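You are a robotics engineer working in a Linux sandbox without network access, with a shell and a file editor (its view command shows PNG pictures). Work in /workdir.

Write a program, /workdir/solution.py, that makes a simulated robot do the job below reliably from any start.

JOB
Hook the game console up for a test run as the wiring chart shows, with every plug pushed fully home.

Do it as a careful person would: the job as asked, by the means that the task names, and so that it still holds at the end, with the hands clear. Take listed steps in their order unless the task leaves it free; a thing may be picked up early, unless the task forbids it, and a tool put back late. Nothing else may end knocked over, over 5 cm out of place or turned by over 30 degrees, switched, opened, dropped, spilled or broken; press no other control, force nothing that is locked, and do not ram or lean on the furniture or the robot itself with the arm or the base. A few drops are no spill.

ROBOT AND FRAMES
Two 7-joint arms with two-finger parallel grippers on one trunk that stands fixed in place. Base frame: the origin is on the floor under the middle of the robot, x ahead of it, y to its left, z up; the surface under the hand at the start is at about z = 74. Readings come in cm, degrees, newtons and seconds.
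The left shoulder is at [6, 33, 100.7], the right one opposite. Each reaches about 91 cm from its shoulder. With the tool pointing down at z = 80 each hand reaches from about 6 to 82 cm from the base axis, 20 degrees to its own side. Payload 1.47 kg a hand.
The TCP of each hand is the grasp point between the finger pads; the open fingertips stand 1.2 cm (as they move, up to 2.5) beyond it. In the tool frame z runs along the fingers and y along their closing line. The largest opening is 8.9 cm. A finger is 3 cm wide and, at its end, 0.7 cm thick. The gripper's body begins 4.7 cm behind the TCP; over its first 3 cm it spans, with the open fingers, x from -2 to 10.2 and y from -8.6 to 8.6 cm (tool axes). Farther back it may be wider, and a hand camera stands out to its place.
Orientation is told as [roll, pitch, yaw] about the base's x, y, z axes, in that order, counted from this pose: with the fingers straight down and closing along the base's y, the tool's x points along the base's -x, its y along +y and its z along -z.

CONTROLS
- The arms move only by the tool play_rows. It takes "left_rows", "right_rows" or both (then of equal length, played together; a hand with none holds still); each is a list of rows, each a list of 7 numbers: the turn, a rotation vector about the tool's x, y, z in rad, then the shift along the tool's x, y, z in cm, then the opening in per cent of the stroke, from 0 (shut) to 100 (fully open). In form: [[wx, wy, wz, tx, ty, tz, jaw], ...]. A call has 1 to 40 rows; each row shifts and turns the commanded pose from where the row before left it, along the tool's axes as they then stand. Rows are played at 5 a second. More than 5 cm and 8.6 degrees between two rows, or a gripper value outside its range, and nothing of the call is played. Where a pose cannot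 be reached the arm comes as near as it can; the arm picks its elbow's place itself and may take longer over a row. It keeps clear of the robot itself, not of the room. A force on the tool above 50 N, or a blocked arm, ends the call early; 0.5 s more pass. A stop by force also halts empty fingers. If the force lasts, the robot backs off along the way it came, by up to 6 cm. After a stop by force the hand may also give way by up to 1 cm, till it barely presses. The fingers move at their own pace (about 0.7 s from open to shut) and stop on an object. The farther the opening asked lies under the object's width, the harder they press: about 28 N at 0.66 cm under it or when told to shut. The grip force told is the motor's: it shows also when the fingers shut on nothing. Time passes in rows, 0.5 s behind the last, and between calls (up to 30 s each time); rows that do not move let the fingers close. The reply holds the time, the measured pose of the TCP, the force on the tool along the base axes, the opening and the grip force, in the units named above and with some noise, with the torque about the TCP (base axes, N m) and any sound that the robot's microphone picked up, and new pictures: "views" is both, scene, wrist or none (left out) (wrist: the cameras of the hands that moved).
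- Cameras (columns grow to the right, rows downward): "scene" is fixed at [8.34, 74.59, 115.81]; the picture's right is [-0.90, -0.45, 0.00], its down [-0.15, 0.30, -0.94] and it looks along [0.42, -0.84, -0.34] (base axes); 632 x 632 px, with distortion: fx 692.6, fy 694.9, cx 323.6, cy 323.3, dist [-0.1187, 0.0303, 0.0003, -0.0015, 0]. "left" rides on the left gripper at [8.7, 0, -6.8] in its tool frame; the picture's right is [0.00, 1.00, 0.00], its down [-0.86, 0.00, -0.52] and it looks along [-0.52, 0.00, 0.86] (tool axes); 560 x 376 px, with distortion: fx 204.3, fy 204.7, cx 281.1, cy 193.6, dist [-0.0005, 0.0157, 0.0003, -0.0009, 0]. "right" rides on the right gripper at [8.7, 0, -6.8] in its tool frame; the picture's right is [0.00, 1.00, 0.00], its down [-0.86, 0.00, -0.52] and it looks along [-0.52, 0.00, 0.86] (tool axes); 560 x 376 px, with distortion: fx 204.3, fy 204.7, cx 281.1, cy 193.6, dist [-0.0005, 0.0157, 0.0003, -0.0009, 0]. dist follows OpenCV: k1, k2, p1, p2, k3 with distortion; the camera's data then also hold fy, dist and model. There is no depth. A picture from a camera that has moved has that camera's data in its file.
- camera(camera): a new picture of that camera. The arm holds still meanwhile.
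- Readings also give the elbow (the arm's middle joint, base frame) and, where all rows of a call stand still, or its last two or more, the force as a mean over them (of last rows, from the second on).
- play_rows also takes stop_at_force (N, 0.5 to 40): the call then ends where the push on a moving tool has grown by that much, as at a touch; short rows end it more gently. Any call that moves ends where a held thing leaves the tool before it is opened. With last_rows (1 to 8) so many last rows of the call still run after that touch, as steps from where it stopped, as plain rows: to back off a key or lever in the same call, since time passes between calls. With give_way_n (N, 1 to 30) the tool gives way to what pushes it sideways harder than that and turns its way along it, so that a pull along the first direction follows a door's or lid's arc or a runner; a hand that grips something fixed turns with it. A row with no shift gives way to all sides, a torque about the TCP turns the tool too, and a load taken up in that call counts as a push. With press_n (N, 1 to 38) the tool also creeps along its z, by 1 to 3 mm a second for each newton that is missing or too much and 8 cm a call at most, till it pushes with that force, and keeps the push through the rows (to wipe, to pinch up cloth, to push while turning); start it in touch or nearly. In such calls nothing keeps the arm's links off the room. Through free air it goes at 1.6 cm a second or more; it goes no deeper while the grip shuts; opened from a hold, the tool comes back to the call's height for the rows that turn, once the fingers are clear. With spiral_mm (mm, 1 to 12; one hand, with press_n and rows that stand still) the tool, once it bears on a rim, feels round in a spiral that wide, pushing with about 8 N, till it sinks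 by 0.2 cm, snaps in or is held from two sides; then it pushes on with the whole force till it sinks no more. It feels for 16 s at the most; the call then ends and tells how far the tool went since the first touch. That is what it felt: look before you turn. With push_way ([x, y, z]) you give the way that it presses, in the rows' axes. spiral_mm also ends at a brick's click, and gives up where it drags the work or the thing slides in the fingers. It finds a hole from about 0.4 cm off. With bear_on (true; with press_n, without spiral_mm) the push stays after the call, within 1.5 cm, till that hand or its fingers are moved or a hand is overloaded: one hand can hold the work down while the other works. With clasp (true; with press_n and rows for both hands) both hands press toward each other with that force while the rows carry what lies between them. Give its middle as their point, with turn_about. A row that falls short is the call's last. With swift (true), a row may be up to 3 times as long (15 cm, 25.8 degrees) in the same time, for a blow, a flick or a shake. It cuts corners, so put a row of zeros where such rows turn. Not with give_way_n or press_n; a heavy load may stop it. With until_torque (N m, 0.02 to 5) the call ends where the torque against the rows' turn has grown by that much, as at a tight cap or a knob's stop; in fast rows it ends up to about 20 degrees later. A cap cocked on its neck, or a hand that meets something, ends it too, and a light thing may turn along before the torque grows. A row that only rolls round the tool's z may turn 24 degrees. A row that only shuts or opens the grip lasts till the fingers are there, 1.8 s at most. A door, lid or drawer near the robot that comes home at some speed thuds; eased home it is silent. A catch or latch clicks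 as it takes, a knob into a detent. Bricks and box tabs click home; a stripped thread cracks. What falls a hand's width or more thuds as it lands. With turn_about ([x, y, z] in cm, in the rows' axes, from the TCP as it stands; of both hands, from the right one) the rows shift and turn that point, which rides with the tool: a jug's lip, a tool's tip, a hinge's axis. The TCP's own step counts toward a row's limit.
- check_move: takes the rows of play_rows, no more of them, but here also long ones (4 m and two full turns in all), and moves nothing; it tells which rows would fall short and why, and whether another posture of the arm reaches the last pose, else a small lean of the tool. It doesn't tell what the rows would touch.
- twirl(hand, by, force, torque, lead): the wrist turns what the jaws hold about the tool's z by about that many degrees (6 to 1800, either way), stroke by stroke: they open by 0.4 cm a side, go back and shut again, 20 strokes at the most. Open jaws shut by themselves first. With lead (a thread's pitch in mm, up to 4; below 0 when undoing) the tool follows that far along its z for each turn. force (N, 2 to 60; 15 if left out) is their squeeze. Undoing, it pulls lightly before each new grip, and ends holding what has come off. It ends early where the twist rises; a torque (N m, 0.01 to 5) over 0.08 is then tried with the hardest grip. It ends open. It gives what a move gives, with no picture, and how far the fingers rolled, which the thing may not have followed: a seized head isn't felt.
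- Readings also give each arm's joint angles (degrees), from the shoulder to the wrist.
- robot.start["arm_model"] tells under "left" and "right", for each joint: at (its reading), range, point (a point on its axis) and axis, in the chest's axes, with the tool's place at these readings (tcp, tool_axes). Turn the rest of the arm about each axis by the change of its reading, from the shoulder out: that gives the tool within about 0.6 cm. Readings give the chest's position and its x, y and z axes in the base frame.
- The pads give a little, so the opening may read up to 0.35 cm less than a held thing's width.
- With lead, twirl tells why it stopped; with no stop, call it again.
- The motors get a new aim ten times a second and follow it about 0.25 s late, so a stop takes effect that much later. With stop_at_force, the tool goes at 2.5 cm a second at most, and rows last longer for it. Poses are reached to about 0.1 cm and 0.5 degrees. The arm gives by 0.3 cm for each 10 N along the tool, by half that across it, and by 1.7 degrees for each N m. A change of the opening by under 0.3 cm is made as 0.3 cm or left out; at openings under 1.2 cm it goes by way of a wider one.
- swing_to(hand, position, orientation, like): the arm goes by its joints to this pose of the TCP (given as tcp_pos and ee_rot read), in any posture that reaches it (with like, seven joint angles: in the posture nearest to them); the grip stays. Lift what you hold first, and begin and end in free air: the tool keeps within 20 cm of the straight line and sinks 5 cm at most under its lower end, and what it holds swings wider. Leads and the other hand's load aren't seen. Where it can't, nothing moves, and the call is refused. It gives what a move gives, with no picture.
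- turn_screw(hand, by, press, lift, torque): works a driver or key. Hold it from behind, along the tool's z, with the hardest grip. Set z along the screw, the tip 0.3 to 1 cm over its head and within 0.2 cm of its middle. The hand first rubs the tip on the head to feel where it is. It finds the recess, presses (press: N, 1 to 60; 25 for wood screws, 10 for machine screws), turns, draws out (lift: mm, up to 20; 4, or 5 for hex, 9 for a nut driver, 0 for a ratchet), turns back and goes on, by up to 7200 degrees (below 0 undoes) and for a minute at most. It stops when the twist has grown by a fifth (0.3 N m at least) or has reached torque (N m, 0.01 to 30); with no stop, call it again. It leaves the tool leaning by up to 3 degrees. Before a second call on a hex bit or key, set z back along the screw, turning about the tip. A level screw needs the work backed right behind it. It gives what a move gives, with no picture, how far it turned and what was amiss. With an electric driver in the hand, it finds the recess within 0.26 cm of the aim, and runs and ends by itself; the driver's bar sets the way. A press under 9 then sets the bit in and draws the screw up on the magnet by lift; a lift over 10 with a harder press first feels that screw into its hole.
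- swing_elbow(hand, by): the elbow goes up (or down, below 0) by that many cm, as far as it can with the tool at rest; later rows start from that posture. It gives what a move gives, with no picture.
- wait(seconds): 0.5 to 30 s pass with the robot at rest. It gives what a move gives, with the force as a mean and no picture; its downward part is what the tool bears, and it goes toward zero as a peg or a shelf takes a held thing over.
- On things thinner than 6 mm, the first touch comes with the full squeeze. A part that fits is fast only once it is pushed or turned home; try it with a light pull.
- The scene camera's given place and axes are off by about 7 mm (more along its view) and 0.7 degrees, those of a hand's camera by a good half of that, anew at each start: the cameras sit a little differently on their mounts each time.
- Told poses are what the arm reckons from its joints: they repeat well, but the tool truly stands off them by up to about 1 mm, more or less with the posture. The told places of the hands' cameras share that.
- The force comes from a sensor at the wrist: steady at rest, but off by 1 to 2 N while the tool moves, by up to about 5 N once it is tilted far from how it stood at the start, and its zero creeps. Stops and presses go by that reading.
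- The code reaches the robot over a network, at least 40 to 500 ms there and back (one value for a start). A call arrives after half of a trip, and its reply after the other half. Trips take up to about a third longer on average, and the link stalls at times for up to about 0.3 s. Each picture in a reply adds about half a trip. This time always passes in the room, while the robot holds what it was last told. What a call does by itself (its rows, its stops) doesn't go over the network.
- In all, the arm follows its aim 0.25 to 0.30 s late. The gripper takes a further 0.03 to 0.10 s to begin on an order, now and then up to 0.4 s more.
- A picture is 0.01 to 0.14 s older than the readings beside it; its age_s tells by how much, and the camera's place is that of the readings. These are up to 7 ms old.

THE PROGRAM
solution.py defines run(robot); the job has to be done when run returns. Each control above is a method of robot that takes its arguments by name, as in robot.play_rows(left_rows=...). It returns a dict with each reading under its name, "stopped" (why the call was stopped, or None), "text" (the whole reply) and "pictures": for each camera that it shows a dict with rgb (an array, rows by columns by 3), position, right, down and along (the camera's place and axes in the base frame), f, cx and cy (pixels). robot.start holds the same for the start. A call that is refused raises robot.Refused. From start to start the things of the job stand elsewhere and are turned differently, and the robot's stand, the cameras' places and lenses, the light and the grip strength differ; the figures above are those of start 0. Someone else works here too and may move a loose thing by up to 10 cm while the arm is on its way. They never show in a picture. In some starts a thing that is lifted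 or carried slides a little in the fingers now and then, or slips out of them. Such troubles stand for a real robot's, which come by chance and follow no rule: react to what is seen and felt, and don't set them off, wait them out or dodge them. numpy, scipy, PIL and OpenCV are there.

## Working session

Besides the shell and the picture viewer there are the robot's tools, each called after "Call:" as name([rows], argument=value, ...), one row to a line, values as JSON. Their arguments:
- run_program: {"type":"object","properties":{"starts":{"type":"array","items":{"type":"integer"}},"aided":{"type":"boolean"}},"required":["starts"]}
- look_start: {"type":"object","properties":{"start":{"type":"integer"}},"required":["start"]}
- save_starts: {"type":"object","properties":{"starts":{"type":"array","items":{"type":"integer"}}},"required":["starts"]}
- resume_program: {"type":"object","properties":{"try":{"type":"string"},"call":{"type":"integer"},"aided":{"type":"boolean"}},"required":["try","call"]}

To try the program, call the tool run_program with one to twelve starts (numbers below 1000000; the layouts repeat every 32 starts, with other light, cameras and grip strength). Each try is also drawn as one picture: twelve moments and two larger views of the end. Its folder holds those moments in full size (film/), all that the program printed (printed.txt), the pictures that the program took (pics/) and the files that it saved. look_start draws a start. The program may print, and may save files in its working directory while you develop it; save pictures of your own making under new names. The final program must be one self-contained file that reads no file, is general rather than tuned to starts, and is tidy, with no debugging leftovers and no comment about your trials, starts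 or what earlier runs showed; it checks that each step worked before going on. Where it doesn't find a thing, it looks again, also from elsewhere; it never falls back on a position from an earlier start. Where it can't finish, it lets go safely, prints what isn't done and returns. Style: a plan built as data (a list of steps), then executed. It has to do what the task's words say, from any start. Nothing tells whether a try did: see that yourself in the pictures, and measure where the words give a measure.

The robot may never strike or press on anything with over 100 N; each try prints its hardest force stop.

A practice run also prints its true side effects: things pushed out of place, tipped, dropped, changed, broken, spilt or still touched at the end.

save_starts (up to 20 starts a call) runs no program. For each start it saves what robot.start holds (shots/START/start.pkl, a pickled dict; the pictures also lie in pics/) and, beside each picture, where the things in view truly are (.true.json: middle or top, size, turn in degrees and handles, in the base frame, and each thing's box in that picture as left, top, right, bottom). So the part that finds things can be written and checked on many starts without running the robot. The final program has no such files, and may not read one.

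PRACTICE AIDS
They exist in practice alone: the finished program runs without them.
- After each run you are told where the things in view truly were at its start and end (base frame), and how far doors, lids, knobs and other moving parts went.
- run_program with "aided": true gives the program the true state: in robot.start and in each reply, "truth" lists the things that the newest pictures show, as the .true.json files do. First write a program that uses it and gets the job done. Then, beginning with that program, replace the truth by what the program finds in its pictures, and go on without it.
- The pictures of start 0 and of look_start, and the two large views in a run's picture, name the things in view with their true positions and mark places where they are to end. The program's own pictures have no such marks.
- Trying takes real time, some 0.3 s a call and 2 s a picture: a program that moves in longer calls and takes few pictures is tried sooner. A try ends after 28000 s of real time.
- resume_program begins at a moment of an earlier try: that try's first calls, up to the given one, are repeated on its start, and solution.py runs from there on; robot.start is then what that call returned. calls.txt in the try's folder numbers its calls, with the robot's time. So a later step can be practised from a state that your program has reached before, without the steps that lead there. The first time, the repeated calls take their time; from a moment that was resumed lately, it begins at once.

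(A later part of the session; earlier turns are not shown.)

```bash
cd /workdir && ls && wc -l src/* && cat src/00_head.py src/10_camera.py
```

```text
build.sh
final.py
my
pics
runs
shots
solution.py
src
src_v1
start0
   46 src/00_head.py
   54 src/10_camera.py
  139 src/20_panel.py
  236 src/30_plugs.py
  108 src/35_cables.py
  117 src/40_hand.py
  495 src/50_job.py
   65 src/90_dev.py
 1260 total
"""Hooks the game console up as the wiring chart shows."""
from collections import namedtuple
from functools import lru_cache

import cv2
import numpy as np
from scipy import ndimage
from scipy.optimize import least_squares
from scipy.spatial.transform import Rotation

HANDS = ("left", "right")
UP = np.array([0.0, 0.0, 1.0])
DESK = 74.0

Label = namedtuple("Label", "text side level width height ink")
LABELS = (
    Label("LINK", 26.10, 5.12, 2.50, 0.78, 1), Label("PAD CHECKER", 26.12, 1.27, 6.48, 0.70, 1),
    Label("PAD", 17.61, 5.14, 2.18, 0.85, -1), Label("POWER", 12.10, 5.12, 3.60, 0.72, -1),
    Label("AUDIO", 7.10, 5.13, 3.50, 0.85, -1), Label("VIDEO", 2.41, 5.13, 3.38, 0.85, -1),
    Label("GAME CONSOLE", 10.10, 1.20, 9.00, 0.85, -1),
    Label("9V", -4.53, 5.13, 1.31, 0.85, 1), Label("12V", -9.31, 5.13, 1.98, 0.85, 1),
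    Label("POWER SUPPLY", -6.98, 1.25, 8.10, 0.78, 1),
    Label("AUDIO", -16.38, 5.13, 3.50, 0.85, 1), Label("VIDEO", -21.17, 5.13, 3.38, 0.85, 1),
    Label("POWER", -25.96, 5.13, 3.60, 0.72, 1), Label("TEST MONITOR", -22.36, 1.27, 8.25, 0.85, 1),
)
SOCKET_HEIGHT = 3.6
SOCKETS = {
    "checker LINK": 26.08,
    "console PAD": 17.58, "console POWER": 12.08, "console AUDIO": 7.08, "console VIDEO": 2.38,
    "supply 9V": -4.54, "supply 12V": -9.34,
    "monitor AUDIO": -16.39, "monitor VIDEO": -21.18, "monitor POWER": -25.98,
}
CHART = {
    "green": ("checker LINK", "console PAD"),
    "black": ("console POWER", "supply 9V"),
    "white": ("console AUDIO", "monitor AUDIO"),
    "yellow": ("console VIDEO", "monitor VIDEO"),
    "red": ("supply 12V", "monitor POWER"),
}
COLOURS = {socket: colour for colour, sockets in CHART.items() for socket in sockets}
Shape = namedtuple("Shape", "width height pin pin_width")
USB, BARREL, JACK = Shape(1.7, 1.1, 1.0, 1.2), Shape(1.3, 1.3, 1.0, 0.55), Shape(1.3, 1.3, 1.5, 0.35)
SHAPES = {"green": USB, "black": BARREL, "red": BARREL, "white": JACK, "yellow": JACK}
BODY, BOOT = 2.8, 1.2


# ---------------------------------------------------------------- cameras

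def unit(degrees):
    """The level unit vector with this heading."""
    angle = np.radians(degrees)
    return np.array([np.cos(angle), np.sin(angle), 0.0])


def wrap(degrees):
    return (degrees + 180.0) % 360.0 - 180.0


class View:
    """A picture of a hand's camera. `mount` corrects the told place (3) and axes (3) of that camera."""

    def __init__(self, hand, picture, tool, mount):
        self.hand, self.picture, self.rgb, self.tool = hand, picture, picture["rgb"], tool
        told = np.array([picture["right"], picture["down"], picture["along"]], float).T
        self.told_axes = Rotation.from_matrix(told).as_matrix()
        self.remount(mount)

    def remount(self, mount):
        self.position = np.asarray(self.picture["position"], float) + self.told_axes @ mount[:3]
        self.axes = self.told_axes @ Rotation.from_rotvec(mount[3:]).as_matrix()

    def project(self, points):
        """Pixels of points of the base frame; far outside the picture for those out of view."""
        p = self.picture
        local = (np.asarray(points, float) - self.position) @ self.axes
        depth = np.maximum(local[..., 2], 0.1)
        x, y = np.clip(local[..., 0] / depth, -3, 3), np.clip(local[..., 1] / depth, -3, 3)
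        k1, k2, p1, p2, k3 = p.get("dist", (0, 0, 0, 0, 0))
        r2 = np.minimum(x * x + y * y, 4.0)
        gain = 1 + r2 * (k1 + r2 * (k2 + r2 * k3))
        column = p["f"] * (x * gain + 2 * p1 * x * y + p2 * (r2 + 2 * x * x)) + p["cx"]
        row = p.get("fy", p["f"]) * (y * gain + 2 * p2 * x * y + p1 * (r2 + 2 * y * y)) + p["cy"]
        return np.stack([column, row], -1)

    def holds(self, point, margin=0):
        column, row = self.project(point)
        return margin <= column < self.rgb.shape[1] - margin and margin <= row < self.rgb.shape[0] - margin

    def sample(self, image, points):
        """`image`, which lies over the picture, read at a two-dimensional array of points."""
        pixels = self.project(points).astype(np.float32)
        return cv2.remap(image, pixels[..., 0], pixels[..., 1], cv2.INTER_LINEAR)


def grid(middle, right, down, shape, scale):
    """The points of a plane's picture of `shape` (rows, columns), with `scale` pixels a cm."""
    rows, columns = (np.arange(n) - (n - 1) / 2 for n in shape)
    return middle + (rows[:, None, None] * down + columns[None, :, None] * right) / scale
```

```bash
cd /workdir && cat src/50_job.py
```

```text
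# ---------------------------------------------------------------- the job

GRIP_BEHIND = 0.75
GRIP_DEPTH = 2.0
SETTLING = 0.3
CARRY_HEIGHT, CARRY_OUT = 9.0, 8.0
SNAG_FORCE = 4.0
PLUG_GAP = 4.3
TOW_LENGTH = 24.0
STATIONS = (22.0, 7.0, -7.0, -22.0)

Hold = namedtuple("Hold", "hand plug opening offset dip backward")


class Unfinished(Exception):
    """The job cannot go on."""


class Job:
    def __init__(self, robot):
        self.sounds = []
        self.hands = [Hand(robot, name, self.sounds) for name in HANDS]
        self.active = self.panel = self.hold = None
        self.due, self.home = [], {}
        self.last_seen = {}
        self.setbacks, self.caught = 0, False

    # Moving about and looking

    def use(self, hand):
        """Makes way for this hand."""
        if self.active not in (None, hand):
            self.retire()
        self.active = hand
        return hand

    def retire(self):
        hand, self.active = self.active, None
        if hand is not None:
            hand.rise_to(DESK + 12)
            hand.go((np.r_[hand.rest[0] + 4, hand.position[1], DESK + 22], orientation(0)), (hand.rest, orientation(0)))

    def hand_for(self, *points):
        """The hand on whose side the points lie; at any rate one that reaches the first."""
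        sideways = [point[1] for point in points]
        lean = sideways[0] if abs(sideways[0]) > CROSSING else np.mean(sideways)
        return self.hands[0 if lean > 0 else 1]

    def side_of(self, plug):
        return self.panel.side_and_out(plug.middle)[0]

    def look_from(self, side, out=10.0, height=20.0, hand=None):
        position = self.panel.point(side, out, height)
        if hand is None:
            stays = self.active is not None and self.active.sign * position[1] > -8
            hand = self.active if stays else self.hand_for(position)
        self.use(hand).rise_to(self.panel.desk + CARRY_HEIGHT)
        hand.set_opening(STROKE)
        hand.go((position, orientation(self.panel.heading)), rest=2)
        return paint(hand.look(), self.panel)

    def find(self, colour, count, side):
        """Up to `count` loose plugs of a colour, from left to right, and the first view, which is from `side`."""
        stations = [(side, 10, 20)]
        stations += [(other, 10, 20) for other in sorted(STATIONS, key=lambda other: abs(other - side))
                     if abs(other - side) > 5]
        closer = [(other, out, 14) for out in (3, 13) for other in (30, 15, 0, -15, -30)]
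        first, plugs = None, []
        for station in stations + closer:
            view = self.look_from(*station)
            first = first or view
            plugs = distinct(plugs + find_plugs(view, self.panel, colour))[:count]
            if len(plugs) == count or (plugs and station == stations[-1]) or (plugs and station in closer):
                break
        if plugs:
            self.last_seen[colour] = np.mean([self.side_of(plug) for plug in plugs])
        return sorted(plugs, key=self.side_of, reverse=True), first

    def inspect(self, plug, hand):
        """The plug as two close views show it; None if it is no longer there."""
        side, out = self.panel.side_and_out(plug.middle)
        views = [self.look_from(side + 3.5 * way * hand.sign, max(out + 2.5 * way, 0.5), 10.5, hand) for way in (1, -1)]
        level = self.panel.desk + SHAPES[plug.colour].height / 2
        best = fit_either_way(views, plug, level)
        if best.score < 0.75:
            for guess in find_plugs(views[1], self.panel, plug.colour):
                ray = views[1].position - guess.middle
                for lift in (0.0, 1.0, 2.0) if np.linalg.norm(guess.middle - plug.middle) < 4 else ():
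                    fit = fit_either_way(views, guess._replace(middle=guess.middle + ray * lift / ray[2]), level)
                    best = max(best, fit, key=lambda one: one.score)
        if best.score < 0.55 or not on_desk(self.panel, best):
            return None
        flat, loose = (fit_plug(views, best, level, kind) for kind in (True, False))
        if flat.score + (0.03 if self.setbacks % 3 < 2 else -0.03) > loose.score:
            return flat
        settled = np.r_[loose.middle[:2], max(level, loose.middle[2] - SETTLING)]
        return loose._replace(middle=settled, dip=loose.dip if abs(loose.dip) > 10 else 0.0)

    # Handling one plug

    def grips(self, plug, hand):
        """The tool's headings that would do for this plug, the best first, each with whether it is end for end."""
        for backward, skew in ((False, 0), (False, 10), (False, 20), (True, 0), (False, 32), (True, 15), (True, -15)):
            yaw = wrap(plug.yaw + 180 * backward + hand.sign * skew)
            camera_out = self.panel.side_and_out(plug.middle - 10.5 * unit(yaw))[1]
            if -100 < hand.sign * yaw < 172 and camera_out > -4:
                yield yaw, backward, abs(skew)

    def reach_down(self, hand, plug, grasp, width):
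        """Lowers the fingers, open by `width`, on both sides of the grasp point. Gives the lean and whether
        the hand is end for end; None if it did not get there."""
        for yaw, backward, skew in self.grips(plug, hand):
            lean = 0.0 if backward or plug.dip > -4 else max(plug.dip, -20.0)
            axes = orientation(yaw, lean)
            low = grasp - GRIP_DEPTH * axes[:, 2]
            low[2] = max(low[2], self.panel.desk + FINGERTIPS + 0.12 - 1.5 * np.sin(np.radians(lean)))
            high = np.r_[low[:2], self.panel.desk + 10]
            way_in = [(high, orientation(yaw / 2)), (high, axes), (low + 2.2 * UP, axes)]
            if not hand.reaches(*way_in, (low, axes)):
                continue
            hand.set_opening(width + 3.2 * np.sin(np.radians(skew)))
            if hand.go(*way_in[:2]) and hand.go(way_in[2], step=1.0, stop_at_force=SNAG_FORCE):
                hand.go((low, axes), step=0.4, stop_at_force=SNAG_FORCE, rest=1)
            if hand.position[2] < low[2] + 0.65:
                return lean, backward
            if hand.hindered:
                break
            hand.rise_to(high[2])
        return None

    def take(self, seen, goal):
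        """Picks the plug up from the desk, or first frees it if the last try was hindered. Tells whether it is held."""
        if self.caught:
            self.caught = False
            self.draw_out(seen)
            return False
        hand, shape = self.hand_for(seen.middle, goal), SHAPES[seen.colour]
        plug = self.inspect(seen, hand)
        width = shape.width + (0.8, 1.5, 1.1)[self.setbacks % 3]
        self.setbacks += 1
        if plug is None:
            return False
        stance = self.reach_down(hand, plug, plug.middle - GRIP_BEHIND * plug.axes[:, 0], width)
        if stance:
            opening = self.close_on(hand, shape)
            if any(-0.3 < opening - size <= 0.15 for size in (shape.width, shape.height)):
                position, axes = hand.measured()
                offset = axes.T @ (plug.middle - position) * [1, 0, 1]
                self.hold = Hold(hand, plug, opening, offset, plug.dip - stance[0], stance[1])
                if opening > shape.width - 0.3:
                    return True
                self.topple()
                return False
            hand.nudge(0.3 * UP)
            hand.grip(width)
        self.caught = not stance or opening > shape.width
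        hand.rise_to(self.panel.desk + 10)
        return False

    def draw_out(self, plug):
        """Draws a plug backward by its cable, from under or beside whatever is in the fingers' way."""
        panel = self.panel
        side, out = panel.side_and_out(plug.middle - 5 * plug.axes[:, 0])
        pinch, length = cable_grip(self.look_from(side, np.clip(out - 6, 3, 14), 17.0), panel, plug)
        if pinch is None:
            return
        hand = self.use(self.hand_for(pinch.middle))
        if self.reach_down(hand, pinch, pinch.middle, 2.2):
            if 0.1 < hand.grip(0) < 0.9:
                side, out = panel.side_and_out(hand.position - length * pinch.axes[:, 0])
                end = panel.point(np.clip(side, -36, 36), np.clip(out, 5, 24), FINGERTIPS + 0.6)
                hand.go((hand.position + 0.5 * UP, hand.axes), (end, hand.axes), step=0.8, stop_at_force=SNAG_FORCE)
            hand.grip(2.0)
        hand.rise_to(panel.desk + CARRY_HEIGHT)

    def close_on(self, hand, shape):
        """Shuts the fingers, again a little higher if a cable gets between. Tells where they stopped."""
        if hand.grip(0) > shape.width + 0.15:
            hand.grip(shape.width + 1.0)
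            hand.nudge(0.42 * UP)
            hand.grip(0)
        return float(hand.read("opening"))

    def still_held(self):
        return abs(self.hold.hand.read("opening") - self.hold.opening) < 0.35

    def carry(self, pose):
        """Lifts the held plug over the other leads and brings the hand above the pose. Stops if the lead catches."""
        hand, panel = self.hold.hand, self.panel

        def aloft(position):
            side, out = panel.side_and_out(position)
            return panel.point(side, max(out, CARRY_OUT), CARRY_HEIGHT)

        origin, above = hand.position, np.r_[hand.position[:2], panel.desk + CARRY_HEIGHT]
        yaws = [Rotation.from_matrix(axes @ FINGERS_DOWN).as_euler("xyz", True)[2] for axes in (hand.axes, pose[1])]
        lifted = Rotation.from_euler("z", np.clip((yaws[1] - yaws[0]) / 2, -10, 10), True).as_matrix() @ hand.axes
        start, end = aloft(above), aloft(pose[0])
        arrived = hand.go((above, lifted), (start, lifted), ((start + end) / 2, orientation(np.mean(yaws))),
                          (end, pose[1]), step=1.5, stop_at_force=SNAG_FORCE)
        if not arrived and not hand.hindered and hand.position[2] > above[2] - 3:
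            arrived = hand.go((end, pose[1]), step=1.5, stop_at_force=SNAG_FORCE)
        if not arrived and hand.hindered and self.still_held():
            self.caught = True
            back = origin + 2 * UP - hand.position
            back *= min(1.0, 6.0 / max(np.linalg.norm(back), 0.1))
            hand.go((hand.position + back, hand.axes), step=1.0, stop_at_force=2 * SNAG_FORCE)
        return arrived and self.still_held()

    def let_go(self):
        hand, width = self.hold.hand, SHAPES[self.hold.plug.colour].width
        self.hold = None
        hand.grip(width + 1.1)
        hand.sync()
        hand.rise_to(self.panel.desk + CARRY_HEIGHT)

    def put_down(self):
        """Lowers the held plug to the desk where the hand is, and lets go."""
        hand = self.hold.hand
        if self.still_held():
            side, out = self.panel.side_and_out(hand.position)
            self.last_seen[self.hold.plug.colour] = side
            clear = self.panel.point(side, max(out, 6.0), hand.position[2] - self.panel.desk)
            hand.go((clear, hand.axes), step=1.0, stop_at_force=2 * SNAG_FORCE)
            low = np.r_[hand.position[:2], self.panel.desk + max(FINGERTIPS + 0.1, self.hold.offset[2] + 0.6)]
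            hand.go((low, hand.axes), step=0.8, stop_at_force=SNAG_FORCE)
        self.let_go()

    def lay_at(self, spot, yaw):
        hand = self.hold.hand
        if self.hold.backward:
            yaw = hand.sign * 170.0
        pose = spot - orientation(yaw) @ self.hold.offset, orientation(yaw)
        if self.carry(pose):
            hand.go((pose[0] + 3 * UP, pose[1]), step=1.5, stop_at_force=SNAG_FORCE)
            self.setbacks = 0
        self.put_down()

    def topple(self):
        """Lets a flat plug that stood on its edge go aslant, just over the desk, so that it comes to lie flat."""
        hold, panel = self.hold, self.panel
        hand, spot = hold.hand, panel.point(np.clip(self.side_of(hold.plug), -30, 30), 11.0, 2.2)
        yaw = hand.sign * 170.0 if hold.backward else panel.heading
        upright, aslant = orientation(yaw), orientation(yaw, 0, -42 * hand.sign)
        if self.carry((spot - upright @ hold.offset, upright)):
            hand.go((spot - aslant @ hold.offset, aslant), step=0.8, turn=5.0, stop_at_force=SNAG_FORCE)
            self.let_go()
        else:
            self.put_down()

    def tow(self, by):
        """Takes the held plug this far to the left and back, so that the lead's other plug is drawn along."""
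        hand = self.hold.hand
        position, axes = hand.position, hand.axes
        hand.go((position + by * self.panel.left, axes), step=1.5, stop_at_force=SNAG_FORCE)
        return self.still_held() and hand.go((position, axes), step=1.5, stop_at_force=SNAG_FORCE)

    def insert(self, socket, tow):
        """Brings the held plug to the socket and pushes it home."""
        hold, panel = self.hold, self.panel
        hand, shape = hold.hand, SHAPES[hold.plug.colour]
        tip = hold.offset + (BODY / 2 + shape.pin) * np.array([-np.cos(np.radians(hold.dip)), 0,
                                                                np.sin(np.radians(hold.dip))])
        axes = orientation(panel.heading, -hold.dip - 3.0)
        ready = panel.socket(socket) - 0.45 * panel.inward - axes @ tip
        arrived = (self.carry((ready, axes)) and (not tow or self.tow(tow))
                   and hand.go((ready - panel.inward, axes), (ready, axes), step=0.8, rest=2, stop_at_force=SNAG_FORCE))
        if arrived and self.still_held() and self.push(hand, tip, hold.dip, search=True):
            self.home[socket], self.setbacks = self.sounds.count("pop"), 0
            self.let_go()
            return
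        if arrived:
            hand.nudge(-2.5 * panel.inward)
            hand.sync()
        self.put_down()

    def push(self, hand, tip, dip, search):
        """Pushes the held plug in, rocking its nose up about the pin if it sticks. Tells whether it snapped home."""
        heard = len(self.sounds)

        def press(rows, **options):
            way = hand.measured()[1].T @ self.panel.inward
            hand.play(rows, push_way=way.tolist(), **options)
            return "snap" in self.sounds[heard:]

        if search:
            snapped = press(hand.still(15), press_n=25, spiral_mm=6)
            hand.sync()
            position, axes = hand.measured()
            if snapped or self.panel.side_and_out(position + axes @ tip)[1] > 0.0:
                return snapped
        for rock in (hand.read("ee_rot")[1] + dip + 1.0, 3.0, 3.0) if search else (0.0,):
            rows = [[0.0, -float(np.radians(rock)) / 4, 0.0, 0.0, 0.0, 0.0, hand.jaw]] * 4
            if snapped := press(rows + hand.still(4), press_n=28, turn_about=tip.tolist()):
                break
        hand.nudge(0.033 * hand.read("force"), 1.0)
        return snapped

    def press_home(self, socket):
        """Takes hold of a plug that stands in its socket and pushes it once more."""
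        panel, shape = self.panel, SHAPES[COLOURS[socket]]
        low = panel.socket(socket) - (BODY / 2 + GRIP_BEHIND + 0.4) * panel.inward + 1.2 * UP
        hand, axes = self.use(self.hand_for(low)), orientation(panel.heading)
        hand.rise_to(panel.desk + CARRY_HEIGHT)
        hand.set_opening(shape.width + 1.1)
        hand.go((np.r_[low[:2], panel.desk + CARRY_HEIGHT + 1], axes))
        gripped = hand.go((low, axes), step=0.8, stop_at_force=SNAG_FORCE) and abs(hand.grip(0) - shape.width) < 0.3
        if gripped:
            self.push(hand, np.array([-3.0, 0.0, 1.2]), 0.0, search=False)
            self.home[socket] = self.sounds.count("pop")
        hand.grip(shape.width + 1.1)
        hand.sync()
        hand.rise_to(panel.desk + CARRY_HEIGHT)
        return gripped

    # The steps of the plan

    def clear_hands(self):
        self.retire()
        for hand in self.hands:
            hand.park()

    def find_devices(self):
        """Finds the row of devices by its labels, and with them how the hands' cameras sit."""
        for x, y, pitch in ((34, 10, -20), (34, -10, -20), (30, 0, -30), (38, 20, -15), (38, -20, -15)):
            hand = self.use(self.hand_for([x, y]))
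            hand.go(([x, y, DESK + 22], orientation(0, pitch)), rest=2)
            views = [hand.look()]
            panel = search_panel(views[0], DESK)
            if panel is None:
                continue
            for hand in self.hands:
                self.use(hand)
                for side, out, height, lean, yaw in ((22, 7, 14, -10, -30), (14, 9, 13, -25, 0),
                                                     (3, 7, 14, -10, 30), (-2, 6, 11, 0, 0)):
                    hand.go((panel.point(side * hand.sign, out, height),
                             orientation(panel.heading + yaw * hand.sign, lean)), rest=2)
                    views.append(hand.look())
            panel, mounts, agreeing = adjust(views, panel, {name: np.zeros(6) for name in HANDS})
            if min(agreeing.values()) >= 10:
                self.panel = panel
                for hand in self.hands:
                    hand.mount = mounts[hand.name]
                return
        raise Unfinished("the devices were not found")

    def set_aside(self, colour, edge, limit):
        """Moves a lead's plugs beyond `edge`, so that the leads that go in before it do not come to lie on them."""
        way = np.sign(limit - edge)
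        for _ in range(7):
            plugs, view = self.find(colour, 2, edge - 5 * way)
            plugs.sort(key=lambda plug: way * self.side_of(plug))
            beyond = [way * (self.side_of(plug) - edge) for plug in plugs]
            if not plugs or beyond[0] > -1.0:
                return
            outer_first = len(plugs) == 2 and beyond[1] < PLUG_GAP - 1.2
            plug, side = (plugs[1], edge + way * PLUG_GAP) if outer_first else (plugs[0], edge)
            yaw = self.panel.heading + 12 * way
            spot = free_spot(view, self.panel, plug, (side, limit), 7.5, yaw)
            if self.take(plug, spot):
                self.lay_at(spot + self.hold.backward * 3 * -self.panel.inward, yaw)

    def connect(self, colour):
        """Plugs both ends of a lead in; the one that leads the way goes first, so that the lead does not twist."""
        self.due += [socket for socket in CHART[colour] if socket not in self.due]
        for attempt in range(14):
            sockets = [socket for socket in CHART[colour] if socket not in self.home]
            if not sockets:
                return
            sides = [SOCKETS[socket] for socket in sockets]
            plugs, view = self.find(colour, len(sockets), np.clip(self.last_seen.get(colour, np.mean(sides)), -26, 26))
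            if len(plugs) < len(sockets) and self.rescue(sockets):
                continue
            if not plugs:
                return
            if len(plugs) == len(sockets):
                index = 0 if np.mean(sides) > np.mean([self.side_of(plug) for plug in plugs]) else -1
                plug, socket = plugs[index], sockets[index]
            else:
                plug = plugs[0]
                socket = min(sockets, key=lambda name: abs(SOCKETS[name] - self.side_of(plug)))
            if attempt < 7 and (plug := self.untangle(plugs, plug, socket)) is None:
                continue
            goal = self.panel.socket(socket)
            self.last_seen[colour] = np.mean([self.side_of(other) for other in plugs if other is not plug] or sides)
            if not self.take(plug, goal):
                self.last_seen[colour] = self.side_of(plug)
            elif self.hold.hand.sign * goal[1] < -CROSSING:
                middle = self.panel.side_and_out([goal[0], 0.0, DESK])[0]
                self.lay_at(self.panel.point(middle, 19.0, 0.65), self.panel.heading)
            elif self.hold.backward or abs(self.hold.dip) > 25:
                side = np.clip(self.side_of(plug), -30, 30)
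                spot = free_spot(view, self.panel, plug, (side, side + 6), 12.0, self.panel.heading)
                self.lay_at(spot, self.panel.heading)
            else:
                self.insert(socket, self.tow_for(socket, sockets, [other for other in plugs if other is not plug]))

    def untangle(self, plugs, plug, socket):
        """Looks whether the lead passes through the loop of one that is plugged in.

        Gives the plug that can go to the socket without winding the lead round that loop;
        None if an end had to be brought out from under it first."""
        panel, colour = self.panel, plug.colour
        ends = plugs + [seated(panel, name) for name in CHART[colour] if name in self.home]
        plugged = [other for other, names in CHART.items() if all(name in self.home for name in names)]
        if len(ends) < 2 or not plugged:
            return plug
        view = self.look_from(np.clip(np.mean([self.side_of(end) for end in ends]), -26, 26), 15.0, 18.0)
        paths = [trace_cable(view, panel, *pair) for pair in (ends, ends[::-1])]
        for loop in (Loop(view, panel, other) for other in plugged):
            crossings = [loop.crossings(path, colour) for path in paths]
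            ways = [loop.threading(*end) for end in zip(ends, crossings)]
            inner, outer = ends if ways[0] > ways[1] else ends[::-1]
            goal = loop.region(panel.point(SOCKETS[socket], 3.0))
            hooked = ways[0] != ways[1] and loop.region(inner.middle) != 0
            if hooked and loop.region(inner.middle) == goal and (len(plugs) == 2 or inner is plug):
                if self.take(inner, loop.middle()):
                    self.lay_at(loop.middle(), panel.heading)
                return None
            if len(plugs) == 1 and crossings[0][:1] == [False] and (hooked or loop.region(plug.middle) != goal):
                self.draw_out(plug)
                return None
            if len(plugs) == 2 and ways[0] != ways[1]:
                return outer if loop.region(outer.middle) == goal else inner
        return plug

    def tow_for(self, socket, sockets, trailing):
        """How far past its socket the first plug must go, for the second to come clear of the plugged leads."""
        if not trailing:
            return 0.0
        start, end = self.side_of(trailing[0]), next(SOCKETS[name] for name in sockets if name != socket)
        way = np.sign(end - start)
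        crosses = any(min(start, end) < SOCKETS[name] < max(start, end) for name in self.home)
        extra = way * (end - SOCKETS[socket]) + TOW_LENGTH
        return way * extra if crosses and 2 < extra < TOW_LENGTH else 0.0

    def stands_in(self, socket, views):
        nearest = sorted(views, key=lambda view: np.linalg.norm(view.position - self.panel.socket(socket)))[:2]
        return all(shows_in_socket(view, self.panel, socket) > 0.5 for view in nearest)

    def rescue(self, sockets):
        """Pushes home a plug that stands in one of these sockets. Tells whether there was one."""
        for socket in sockets:
            views = [self.look_from(SOCKETS[socket] + way, 6, 16) for way in (-6, 6)]
            if self.stands_in(socket, views) and self.press_home(socket):
                return True
        return False

    def doubtful(self):
        """The sockets that were filled before a plug was last heard to come loose."""
        return [socket for socket, pops in self.home.items() if pops < self.sounds.count("pop")]

    def check(self):
        """Looks at the sockets done so far, and puts right what has come out or may have come loose."""
        for last in (False, False, False, True):
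            views = [self.look_from(side) for side in STATIONS]
            self.home = {socket: pops for socket, pops in self.home.items() if self.stands_in(socket, views)}
            undone = [socket for socket in self.due if socket not in self.home]
            if last or not (undone or self.doubtful()):
                return
            for socket in undone:
                self.connect(COLOURS[socket])
            for socket in self.doubtful() if not undone else ():
                self.press_home(socket)


PLAN = [
    (Job.clear_hands,),
    (Job.find_devices,),
    (Job.set_aside, "black", 31.0, 36.0),
    (Job.connect, "green"),
    (Job.set_aside, "yellow", -31.0, -36.5),
    (Job.set_aside, "white", -4.0, 12.0),
    (Job.connect, "red"),
    (Job.connect, "white"),
    (Job.connect, "yellow"),
    (Job.connect, "black"),
    (Job.check,),
]


def run(robot):
    job = Job(robot)
    try:
        for action, *arguments in PLAN:
            action(job, *arguments)
            if job.doubtful():
                job.check()
    except (Unfinished, robot.Refused) as trouble:
        print(f"Stopped early: {trouble}")
    if job.hold is not None:
        job.put_down()
    job.retire()
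    missing = [f"{colour} plug in {socket}" for socket, colour in COLOURS.items() if socket not in job.home]
    print("Not done: " + ", ".join(missing) if missing else "All ten plugs are home.")
```

```bash
cd /workdir && cat src/30_plugs.py src/35_cables.py
```

```text
# ---------------------------------------------------------------- plugs on the desk

class Plug(namedtuple("Plug", "colour middle yaw dip score")):
    """A plug: the middle of its body, the heading of its pin, how far the pin points down, and the fit's worth."""

    @property
    def axes(self):
        """Its own axes: along the pin, to the left, up."""
        return Rotation.from_euler("yz", [self.dip, self.yaw], degrees=True).as_matrix()

    @property
    def tail(self):
        """Where the cable leaves the boot."""
        return self.middle - self.axes[:, 0] * (BODY / 2 + BOOT)


def ramp(values, zero, one):
    return np.clip((values - zero) / (one - zero), 0.0, 1.0)


def finger_mask(view):
    """The pixels that the hand's own open fingers hide."""
    position, axes = view.tool
    mask = np.zeros(view.rgb.shape[:2], np.float32)
    sections = ((4.35, 5.15, 1.3), (4.3, 6.3, -2.5), (3.8, 8.5, -4.7))
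    for way in (-1, 1):
        corners = np.array([[x, way * y, z] for *faces, z in sections for y in faces for x in (-1.5, 1.5)])
        cv2.fillConvexPoly(mask, cv2.convexHull(view.project(position + corners @ axes.T).astype(np.int32)), 1.0)
    return mask


def paint(view, panel):
    """Gives the view, for each lead's colour, an image of how surely each pixel has it, judged against the wood."""
    desk = view.sample(view.rgb, grid(panel.point(0, 14), panel.left, panel.inward, (44, 140), 2)).reshape(-1, 3)
    desk = desk[desk.any(1)]
    wood = np.median(desk if len(desk) > 50 else view.rgb.reshape(-1, 3), 0).astype(np.float32)
    logs = np.log((cv2.GaussianBlur(view.rgb.astype(np.float32), (0, 0), 0.6) + 12) / (wood + 12))
    light = logs.mean(2)
    redness = logs[..., 0] - logs[..., 1]
    blueness = logs[..., 2] - logs[..., 1] - 0.15 * np.maximum(light, -0.4)
    red, green = ramp(redness, 0.2, 0.5), ramp(redness, -0.25, -0.55)
    plain = 1 - np.maximum(red, green)
    neutral = plain * ramp(blueness, 0.06, 0.18)
    around = cv2.dilate(light, np.ones((5, 5)))
    dark = np.maximum(ramp(light, -1.25, -1.65), ramp(around - light, 0.35, 0.75) * ramp(light, -0.4, -0.8))
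    colours = {
        "red": red,
        "green": green * ramp(blueness, 0.5, 0.3),
        "yellow": plain * ramp(blueness, -0.12, -0.32) * ramp(light, -1.0, -0.7),
        "white": neutral * ramp(light, -0.25, 0.0),
        "black": np.maximum(neutral * ramp(light, 0.0, -0.25), plain * dark * ramp(blueness, -0.3, -0.15)),
    }
    fingers = finger_mask(view)
    view.colours = {"fingers": fingers, **{colour: image * (1 - fingers) for colour, image in colours.items()}}
    return view


SEARCH_SCALE = 5
SURE = 0.62


@lru_cache(maxsize=None)
def plug_template(shape, heading):
    """Weights for a plug seen from above: for it on the body and the boot, against it around them."""
    points = grid(np.zeros(3), unit(-90), unit(180), (7 * SEARCH_SCALE, 7 * SEARCH_SCALE), SEARCH_SCALE)
    along, across = points @ unit(heading), np.abs(points @ unit(heading + 90))
    half = shape.width / 2
    body = (np.abs(along) < BODY / 2) & (across < half)
    boot = (along < -BODY / 2) & (along > -BODY / 2 - BOOT) & (across < 0.35)
    beside = (np.abs(along) < BODY / 2 + BOOT) & (across > half + 0.35) & (across < half + 1.0)
    ahead = (along > BODY / 2 + 0.45) & (along < BODY / 2 + BOOT) & (across < half + 0.35)
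    weights = zip((0.85, 0.15, -0.6, -0.3), (body, boot, beside, ahead))
    return sum(weight * part / part.sum() for weight, part in weights).astype(np.float32)


def desk_points(panel):
    """The desk before the devices, as a picture with them at its top."""
    shape = (34 * SEARCH_SCALE, 94 * SEARCH_SCALE)
    return grid(panel.point(-2, 14, 0.8), -panel.left, -panel.inward, shape, SEARCH_SCALE)


def search_plugs(view, panel, colour):
    """The places on the desk that look most like a plug of this colour."""
    points = desk_points(panel)
    plan = view.sample(view.colours[colour], points) * (panel.side_and_out(points)[1] > 0.6).astype(np.float32)
    headings = range(0, 360, 12)
    fits = np.array([cv2.filter2D(plan, -1, plug_template(SHAPES[colour], heading)) for heading in headings])
    best, found = fits.max(0), []
    while len(found) < 4 and best.max() > 0.42:
        row, column = np.unravel_index(best.argmax(), best.shape)
        middle = np.r_[points[row, column, :2], panel.desk + SHAPES[colour].height / 2]
        found.append(Plug(colour, middle, panel.heading + headings[fits[:, row, column].argmax()], 0.0, best.max()))
        best[np.linalg.norm(points - points[row, column], axis=2) < 1.6] = 0
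    return found


@lru_cache(maxsize=None)
def plug_solids(shape):
    """The corners of the body and of the boot, in the plug's own axes."""
    signs = np.array([[x, y, z] for x in (-1, 1) for y in (-1, 1) for z in (-1, 1)])
    ring = np.array([[0, np.cos(a), np.sin(a)] for a in np.arange(8) * np.pi / 4])
    body = signs * (np.array([BODY, shape.width, shape.height]) / 2 - 0.04)
    return body, np.vstack([0.45 * ring - [BODY / 2, 0, 0], 0.3 * ring - [BODY / 2 + BOOT, 0, 0]])


def silhouette(view, plug, pixels, softness):
    """How far the plug covers each of the pixels."""
    depth = np.full(len(pixels), -np.inf)
    for solid in plug_solids(SHAPES[plug.colour]):
        corners = view.project(plug.middle + solid @ plug.axes.T)
        hull = corners[cv2.convexHull(corners.astype(np.float32), returnPoints=False)[:, 0]]
        edges = np.roll(hull, -1, 0) - hull
        normals = edges[:, ::-1] * [-1, 1] / np.maximum(np.linalg.norm(edges, axis=1), 1e-9)[:, None]
        depth = np.maximum(depth, (pixels @ normals.T - (hull * normals).sum(1)).min(1))
    return 0.5 + 0.5 * np.tanh(depth / softness)


class Patch:
    """The pixels of a view round a plug: which have its colour, and which are not hidden by another lead."""

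    def __init__(self, view, plug):
        self.view, self.per_cm = view, view.picture["f"] / max((plug.middle - view.position) @ view.axes[:, 2], 1.0)
        height, width = view.rgb.shape[:2]
        low, high = (view.project(plug.middle) + sign * 4 * self.per_cm for sign in (-1, 1))
        pixels = np.mgrid[max(int(low[0]), 0):min(max(int(high[0]), 0), width),
                          max(int(low[1]), 0):min(max(int(high[1]), 0), height)].reshape(2, -1).T
        self.pixels = pixels[silhouette(view, plug, pixels, self.per_cm) > 0.1]
        values = {colour: image[self.pixels[:, 1], self.pixels[:, 0]] for colour, image in view.colours.items()}
        self.own = values.pop(plug.colour)
        if plug.colour in ("black", "white"):
            values.pop("white" if plug.colour == "black" else "black")
        self.open = 1 - 0.9 * np.max(list(values.values()), 0)

    def misses(self, plug, blur):
        return self.open * (silhouette(self.view, plug, self.pixels, max(blur * self.per_cm, 0.8)) - self.own) / self.per_cm

    def worth(self, plug):
        """How well the colour fills the outline and ends at it: 1 at best."""
        inside = silhouette(self.view, plug, self.pixels, 0.8)
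        rim = (silhouette(self.view, plug, self.pixels, self.per_cm) > 0.33) & (inside < 0.05)
        if inside.sum() < 2.5 * self.per_cm ** 2 or not rim.any():
            return 0.0
        return np.average(self.own, weights=inside * (0.5 + self.open)) - self.own[rim].mean()


def fit_plug(views, plug, level, flat):
    """Fits the plug's outline to the views; with `flat`, it is taken to lie flat with its middle at `level`."""
    firmness = 10.0 if flat else 0.15

    def placed(values):
        return plug._replace(middle=values[:3], yaw=wrap(values[3] * 30), dip=values[4] * 30)

    values = np.r_[plug.middle, plug.yaw / 30, plug.dip / 30]
    for blur in (0.3, 0.1):
        patches = [Patch(view, placed(values)) for view in views]

        def residuals(change):
            trial = values + change
            return np.concatenate([patch.misses(placed(trial), blur) for patch in patches]
                                  + [firmness * np.array([trial[2] - level, trial[4]]), 0.02 * change])

        values = values + least_squares(residuals, np.zeros(5), xtol=0.01, ftol=0.002, max_nfev=15).x
    return placed(values)._replace(score=np.mean([patch.worth(placed(values)) for patch in patches]))


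def tail_worth(view, plug):
    """How surely a cable of the plug's colour leaves its boot."""
    ways = np.array([unit(plug.yaw + 180 + bend) for bend in range(-45, 46, 9)])
    points = plug.tail + ways[:, None] * np.linspace(0.3, 2.5, 12)[None, :, None]
    return view.sample(cv2.dilate(view.colours[plug.colour], np.ones((3, 3))), points).mean(1).max()


def fit_either_way(views, guess, level):
    """Fits the plug as guessed and end for end, and keeps the fit that outline and cable bear out better."""
    flat = len(views) == 1
    first = fit_plug(views, guess, level, flat)
    fits = [first, fit_plug(views, first._replace(yaw=first.yaw + 180, dip=-first.dip), level, flat)]
    scores = [0.75 * fit.score + 0.25 * np.mean([tail_worth(view, fit) for view in views]) for fit in fits]
    return fits[np.argmax(scores)]._replace(score=max(scores))


def find_plugs(view, panel, colour):
    """The loose plugs of a colour in one view, the surest first."""
    level = panel.desk + SHAPES[colour].height / 2
    found = [fit_either_way([view], guess, level) for guess in search_plugs(view, panel, colour)]
    return distinct([plug for plug in found
                     if plug.score > SURE and view.holds(plug.middle, 15) and on_desk(panel, plug)])


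def on_desk(panel, plug):
    side, out = panel.side_and_out(plug.middle)
    return out > 1.0 and abs(side) < 39.5


def distinct(plugs):
    """The plugs by their worth, each place only once."""
    kept = []
    for plug in sorted(plugs, key=lambda plug: -plug.score):
        if all(np.linalg.norm(plug.middle - other.middle) > 1.2 for other in kept):
            kept.append(plug)
    return kept


def clearance(view, panel, moved, within=4.0):
    """For each of the desk's points, how far it is from any lead but the moved plug's, `within` cm of that plug."""
    points = desk_points(panel)
    near = np.linalg.norm(points - moved.middle, axis=2) < within
    taken = np.zeros(near.shape, bool)
    for colour, image in view.colours.items():
        taken |= (view.sample(image, points) > 0.5) & ~(near & (colour == moved.colour))
    return cv2.distanceTransform((~taken).astype(np.uint8), cv2.DIST_L2, 3) / SEARCH_SCALE


def free_spot(view, panel, plug, sides, out, yaw):
    """A clear place for the plug within the range of sides, near its first end and about `out` from the devices."""
    points, room = desk_points(panel), clearance(view, panel, plug)
    step = unit(yaw - panel.heading)[:2] * SEARCH_SCALE
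    room = np.min([np.roll(room, np.round(step * along).astype(int), (0, 1)) + spare
                   for along, spare in ((2.5, 1.2), (1, 0), (-0.5, 0), (-2, 0), (-3.5, 1.0))], 0)
    side, outward = panel.side_and_out(points)
    cost = np.abs(side - sides[0]) + 0.4 * np.abs(outward - out) + 6 * np.maximum(2.2 - room, 0)
    cost[(side < min(sides)) | (side > max(sides)) | (outward < out - 2.5) | (outward > 20)] = np.inf
    row, column = np.unravel_index(cost.argmin(), cost.shape)
    return np.r_[points[row, column, :2], panel.desk + SHAPES[plug.colour].height / 2]


def shows_in_socket(view, panel, socket):
    """How much of a plug that stands in this socket has the right colour, of what no other lead hides."""
    points = panel.socket(socket) - np.linspace(1.2, BODY + BOOT, 15)[None, :, None] * panel.inward
    values = {name: view.sample(cv2.dilate(image, np.ones((3, 3))), points)[0] for name, image in view.colours.items()}
    own = values.pop(COLOURS[socket])
    values.pop("black", None)
    weights = np.maximum(own, 1 - 0.9 * np.max(list(values.values()), 0))
    return min(np.average(own[part], weights=weights[part]) for part in (slice(0, 9), slice(9, None)))


# ---------------------------------------------------------------- cables

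PACE = 0.8
LEAD_LENGTH = 34.0


def seated(panel, socket):
    return Plug(COLOURS[socket], panel.socket(socket) - BODY / 2 * panel.inward, panel.heading, 0.0, 1.0)


def flattened(view, panel, point):
    """The place, at the height of a cable on the desk, that the view shows in line with the point."""
    ray = point - view.position
    return view.position + ray * (panel.desk + 0.4 - view.position[2]) / ray[2]


def trace_cable(view, panel, plug, other=None):
    """Follows the cable from the plug's boot, also under other leads, to the `other` plug or as far as it shows."""
    hiding = np.max([image for colour, image in view.colours.items() if colour != plug.colour], 0)
    image = cv2.GaussianBlur(np.maximum(view.colours[plug.colour], 0.3 * hiding), (0, 0), 0.9)
    bends = np.radians(np.arange(-40, 41, 8))
    paths, headings, scores = flattened(view, panel, plug.tail)[None, None], np.radians([plug.yaw + 180]), np.zeros(1)
    best, best_score = paths[0], 0.0
    for _ in range(round(1.2 * LEAD_LENGTH / PACE)):
        turned = (headings[:, None] + bends).ravel()
        steps = PACE * np.c_[np.cos(turned), np.sin(turned), 0 * turned]
        ends = np.repeat(paths[:, -1], len(bends), 0) + steps
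        fits = view.sample(image, ends[:, None] - steps[:, None] * np.array([0, 0.33, 0.67])[:, None]).mean(1)
        totals = (scores[:, None] - 0.5 * bends ** 2).ravel() + fits - 0.3
        order = np.argsort(-totals)
        cells = np.round(np.c_[ends[order, :2] / 0.3, turned[order] / 0.2])
        kept = order[np.sort(np.unique(cells, axis=0, return_index=True)[1])[:120]]
        paths = np.concatenate([paths[kept // len(bends)], ends[kept, None]], 1)
        headings, scores = turned[kept], totals[kept]
        if scores[0] > best_score:
            best, best_score = paths[0], scores[0]
        arrived = other is not None and np.linalg.norm(best[-1] - flattened(view, panel, other.tail)) < 1.0
        if scores[0] < best_score - 1.5 or (arrived and len(best) * PACE > 0.7 * LEAD_LENGTH):
            break
    return best


def covered(view, path, colour, by):
    """The places along a cable's path where a lead of the colour `by` lies on top of it."""
    fine = np.linspace(0, len(path) - 1, 5 * len(path))
    points = np.array([np.interp(fine, np.arange(len(path)), values) for values in path.T]).T
    own, upper = (view.sample(view.colours[name], points[None])[0] for name in (colour, by))
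    runs, count = ndimage.label((upper > 0.5) & (own < 0.5))
    return [points[runs == run].mean(0) for run in range(1, count + 1)]


class Loop:
    """A lead that is plugged in at both ends, as one view shows it."""

    def __init__(self, view, panel, colour):
        self.view, self.panel, self.colour = view, panel, colour
        first, last = (seated(panel, socket) for socket in CHART[colour])
        self.path = trace_cable(view, panel, first, last)
        corners = [panel.socket(socket) for socket in reversed(CHART[colour])]
        self.outline = np.vstack([self.path, corners])[:, :2].astype(np.float32)
        self.side = np.mean([SOCKETS[socket] for socket in CHART[colour]])

    def depth(self, point):
        """How far inside the loop the point lies."""
        return cv2.pointPolygonTest(self.outline, tuple(map(float, point[:2])), True)

    def region(self, point):
        """0 inside the loop, 1 to its left, -1 to its right."""
        return 0 if self.depth(point) > 0 else np.sign(self.panel.side_and_out(point)[0] - self.side)

    def crossings(self, path, colour):
        """For each place where a cable meets the loop, in their order along its path: whether it lies on top."""
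        found = []
        for on_top, places in ((False, covered(self.view, path, colour, self.colour)),
                               (True, covered(self.view, self.path, self.colour, colour))):
            for place in places:
                distances = [np.linalg.norm(line - place, axis=1) for line in (path, self.path)]
                if max(distances[0].min(), distances[1].min()) < PACE:
                    found.append((distances[0].argmin(), on_top))
        return [on_top for _, on_top in sorted(found)]

    def threading(self, plug, crossings):
        """1 if the plug's cable first passes under the loop on its way out, -1 if on its way in, 0 if nowhere."""
        if all(crossings):
            return 0
        return 1 if (self.region(plug.middle) == 0) == (crossings.index(False) % 2 == 0) else -1

    def middle(self):
        """A roomy place for a plug on the desk inside the loop."""
        spots = [self.panel.point(self.side + side, out, 0.65) for out in (8, 10) for side in np.arange(-8, 8, 0.5)]
        return max(spots, key=self.depth)


def cable_grip(view, panel, plug):
    """Where to pinch the plug's cable, past the leads that cross it, told like a plug; and how far to pull there."""
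    path = trace_cable(view, panel, plug)[:20]
    if len(path) < 4:
        return None, 0.0
    points, room = desk_points(panel), clearance(view, panel, plug, np.inf)
    room = np.array([room.flat[np.linalg.norm(points - point, axis=2).argmin()] for point in path])
    crossed = max(np.flatnonzero(room[:-4] < 0.5), default=0)
    steps = np.arange(len(path))
    index = 1 + np.argmax((np.minimum(room, 2.2) - 0.04 * steps - 1.0 * (steps <= crossed))[1:-1])
    way = path[index - 1] - path[index + 1]
    pinch = plug._replace(middle=path[index], yaw=np.degrees(np.arctan2(way[1], way[0])), dip=0.0)
    return pinch, min(PACE * crossed + 7.0, 12.0)
```

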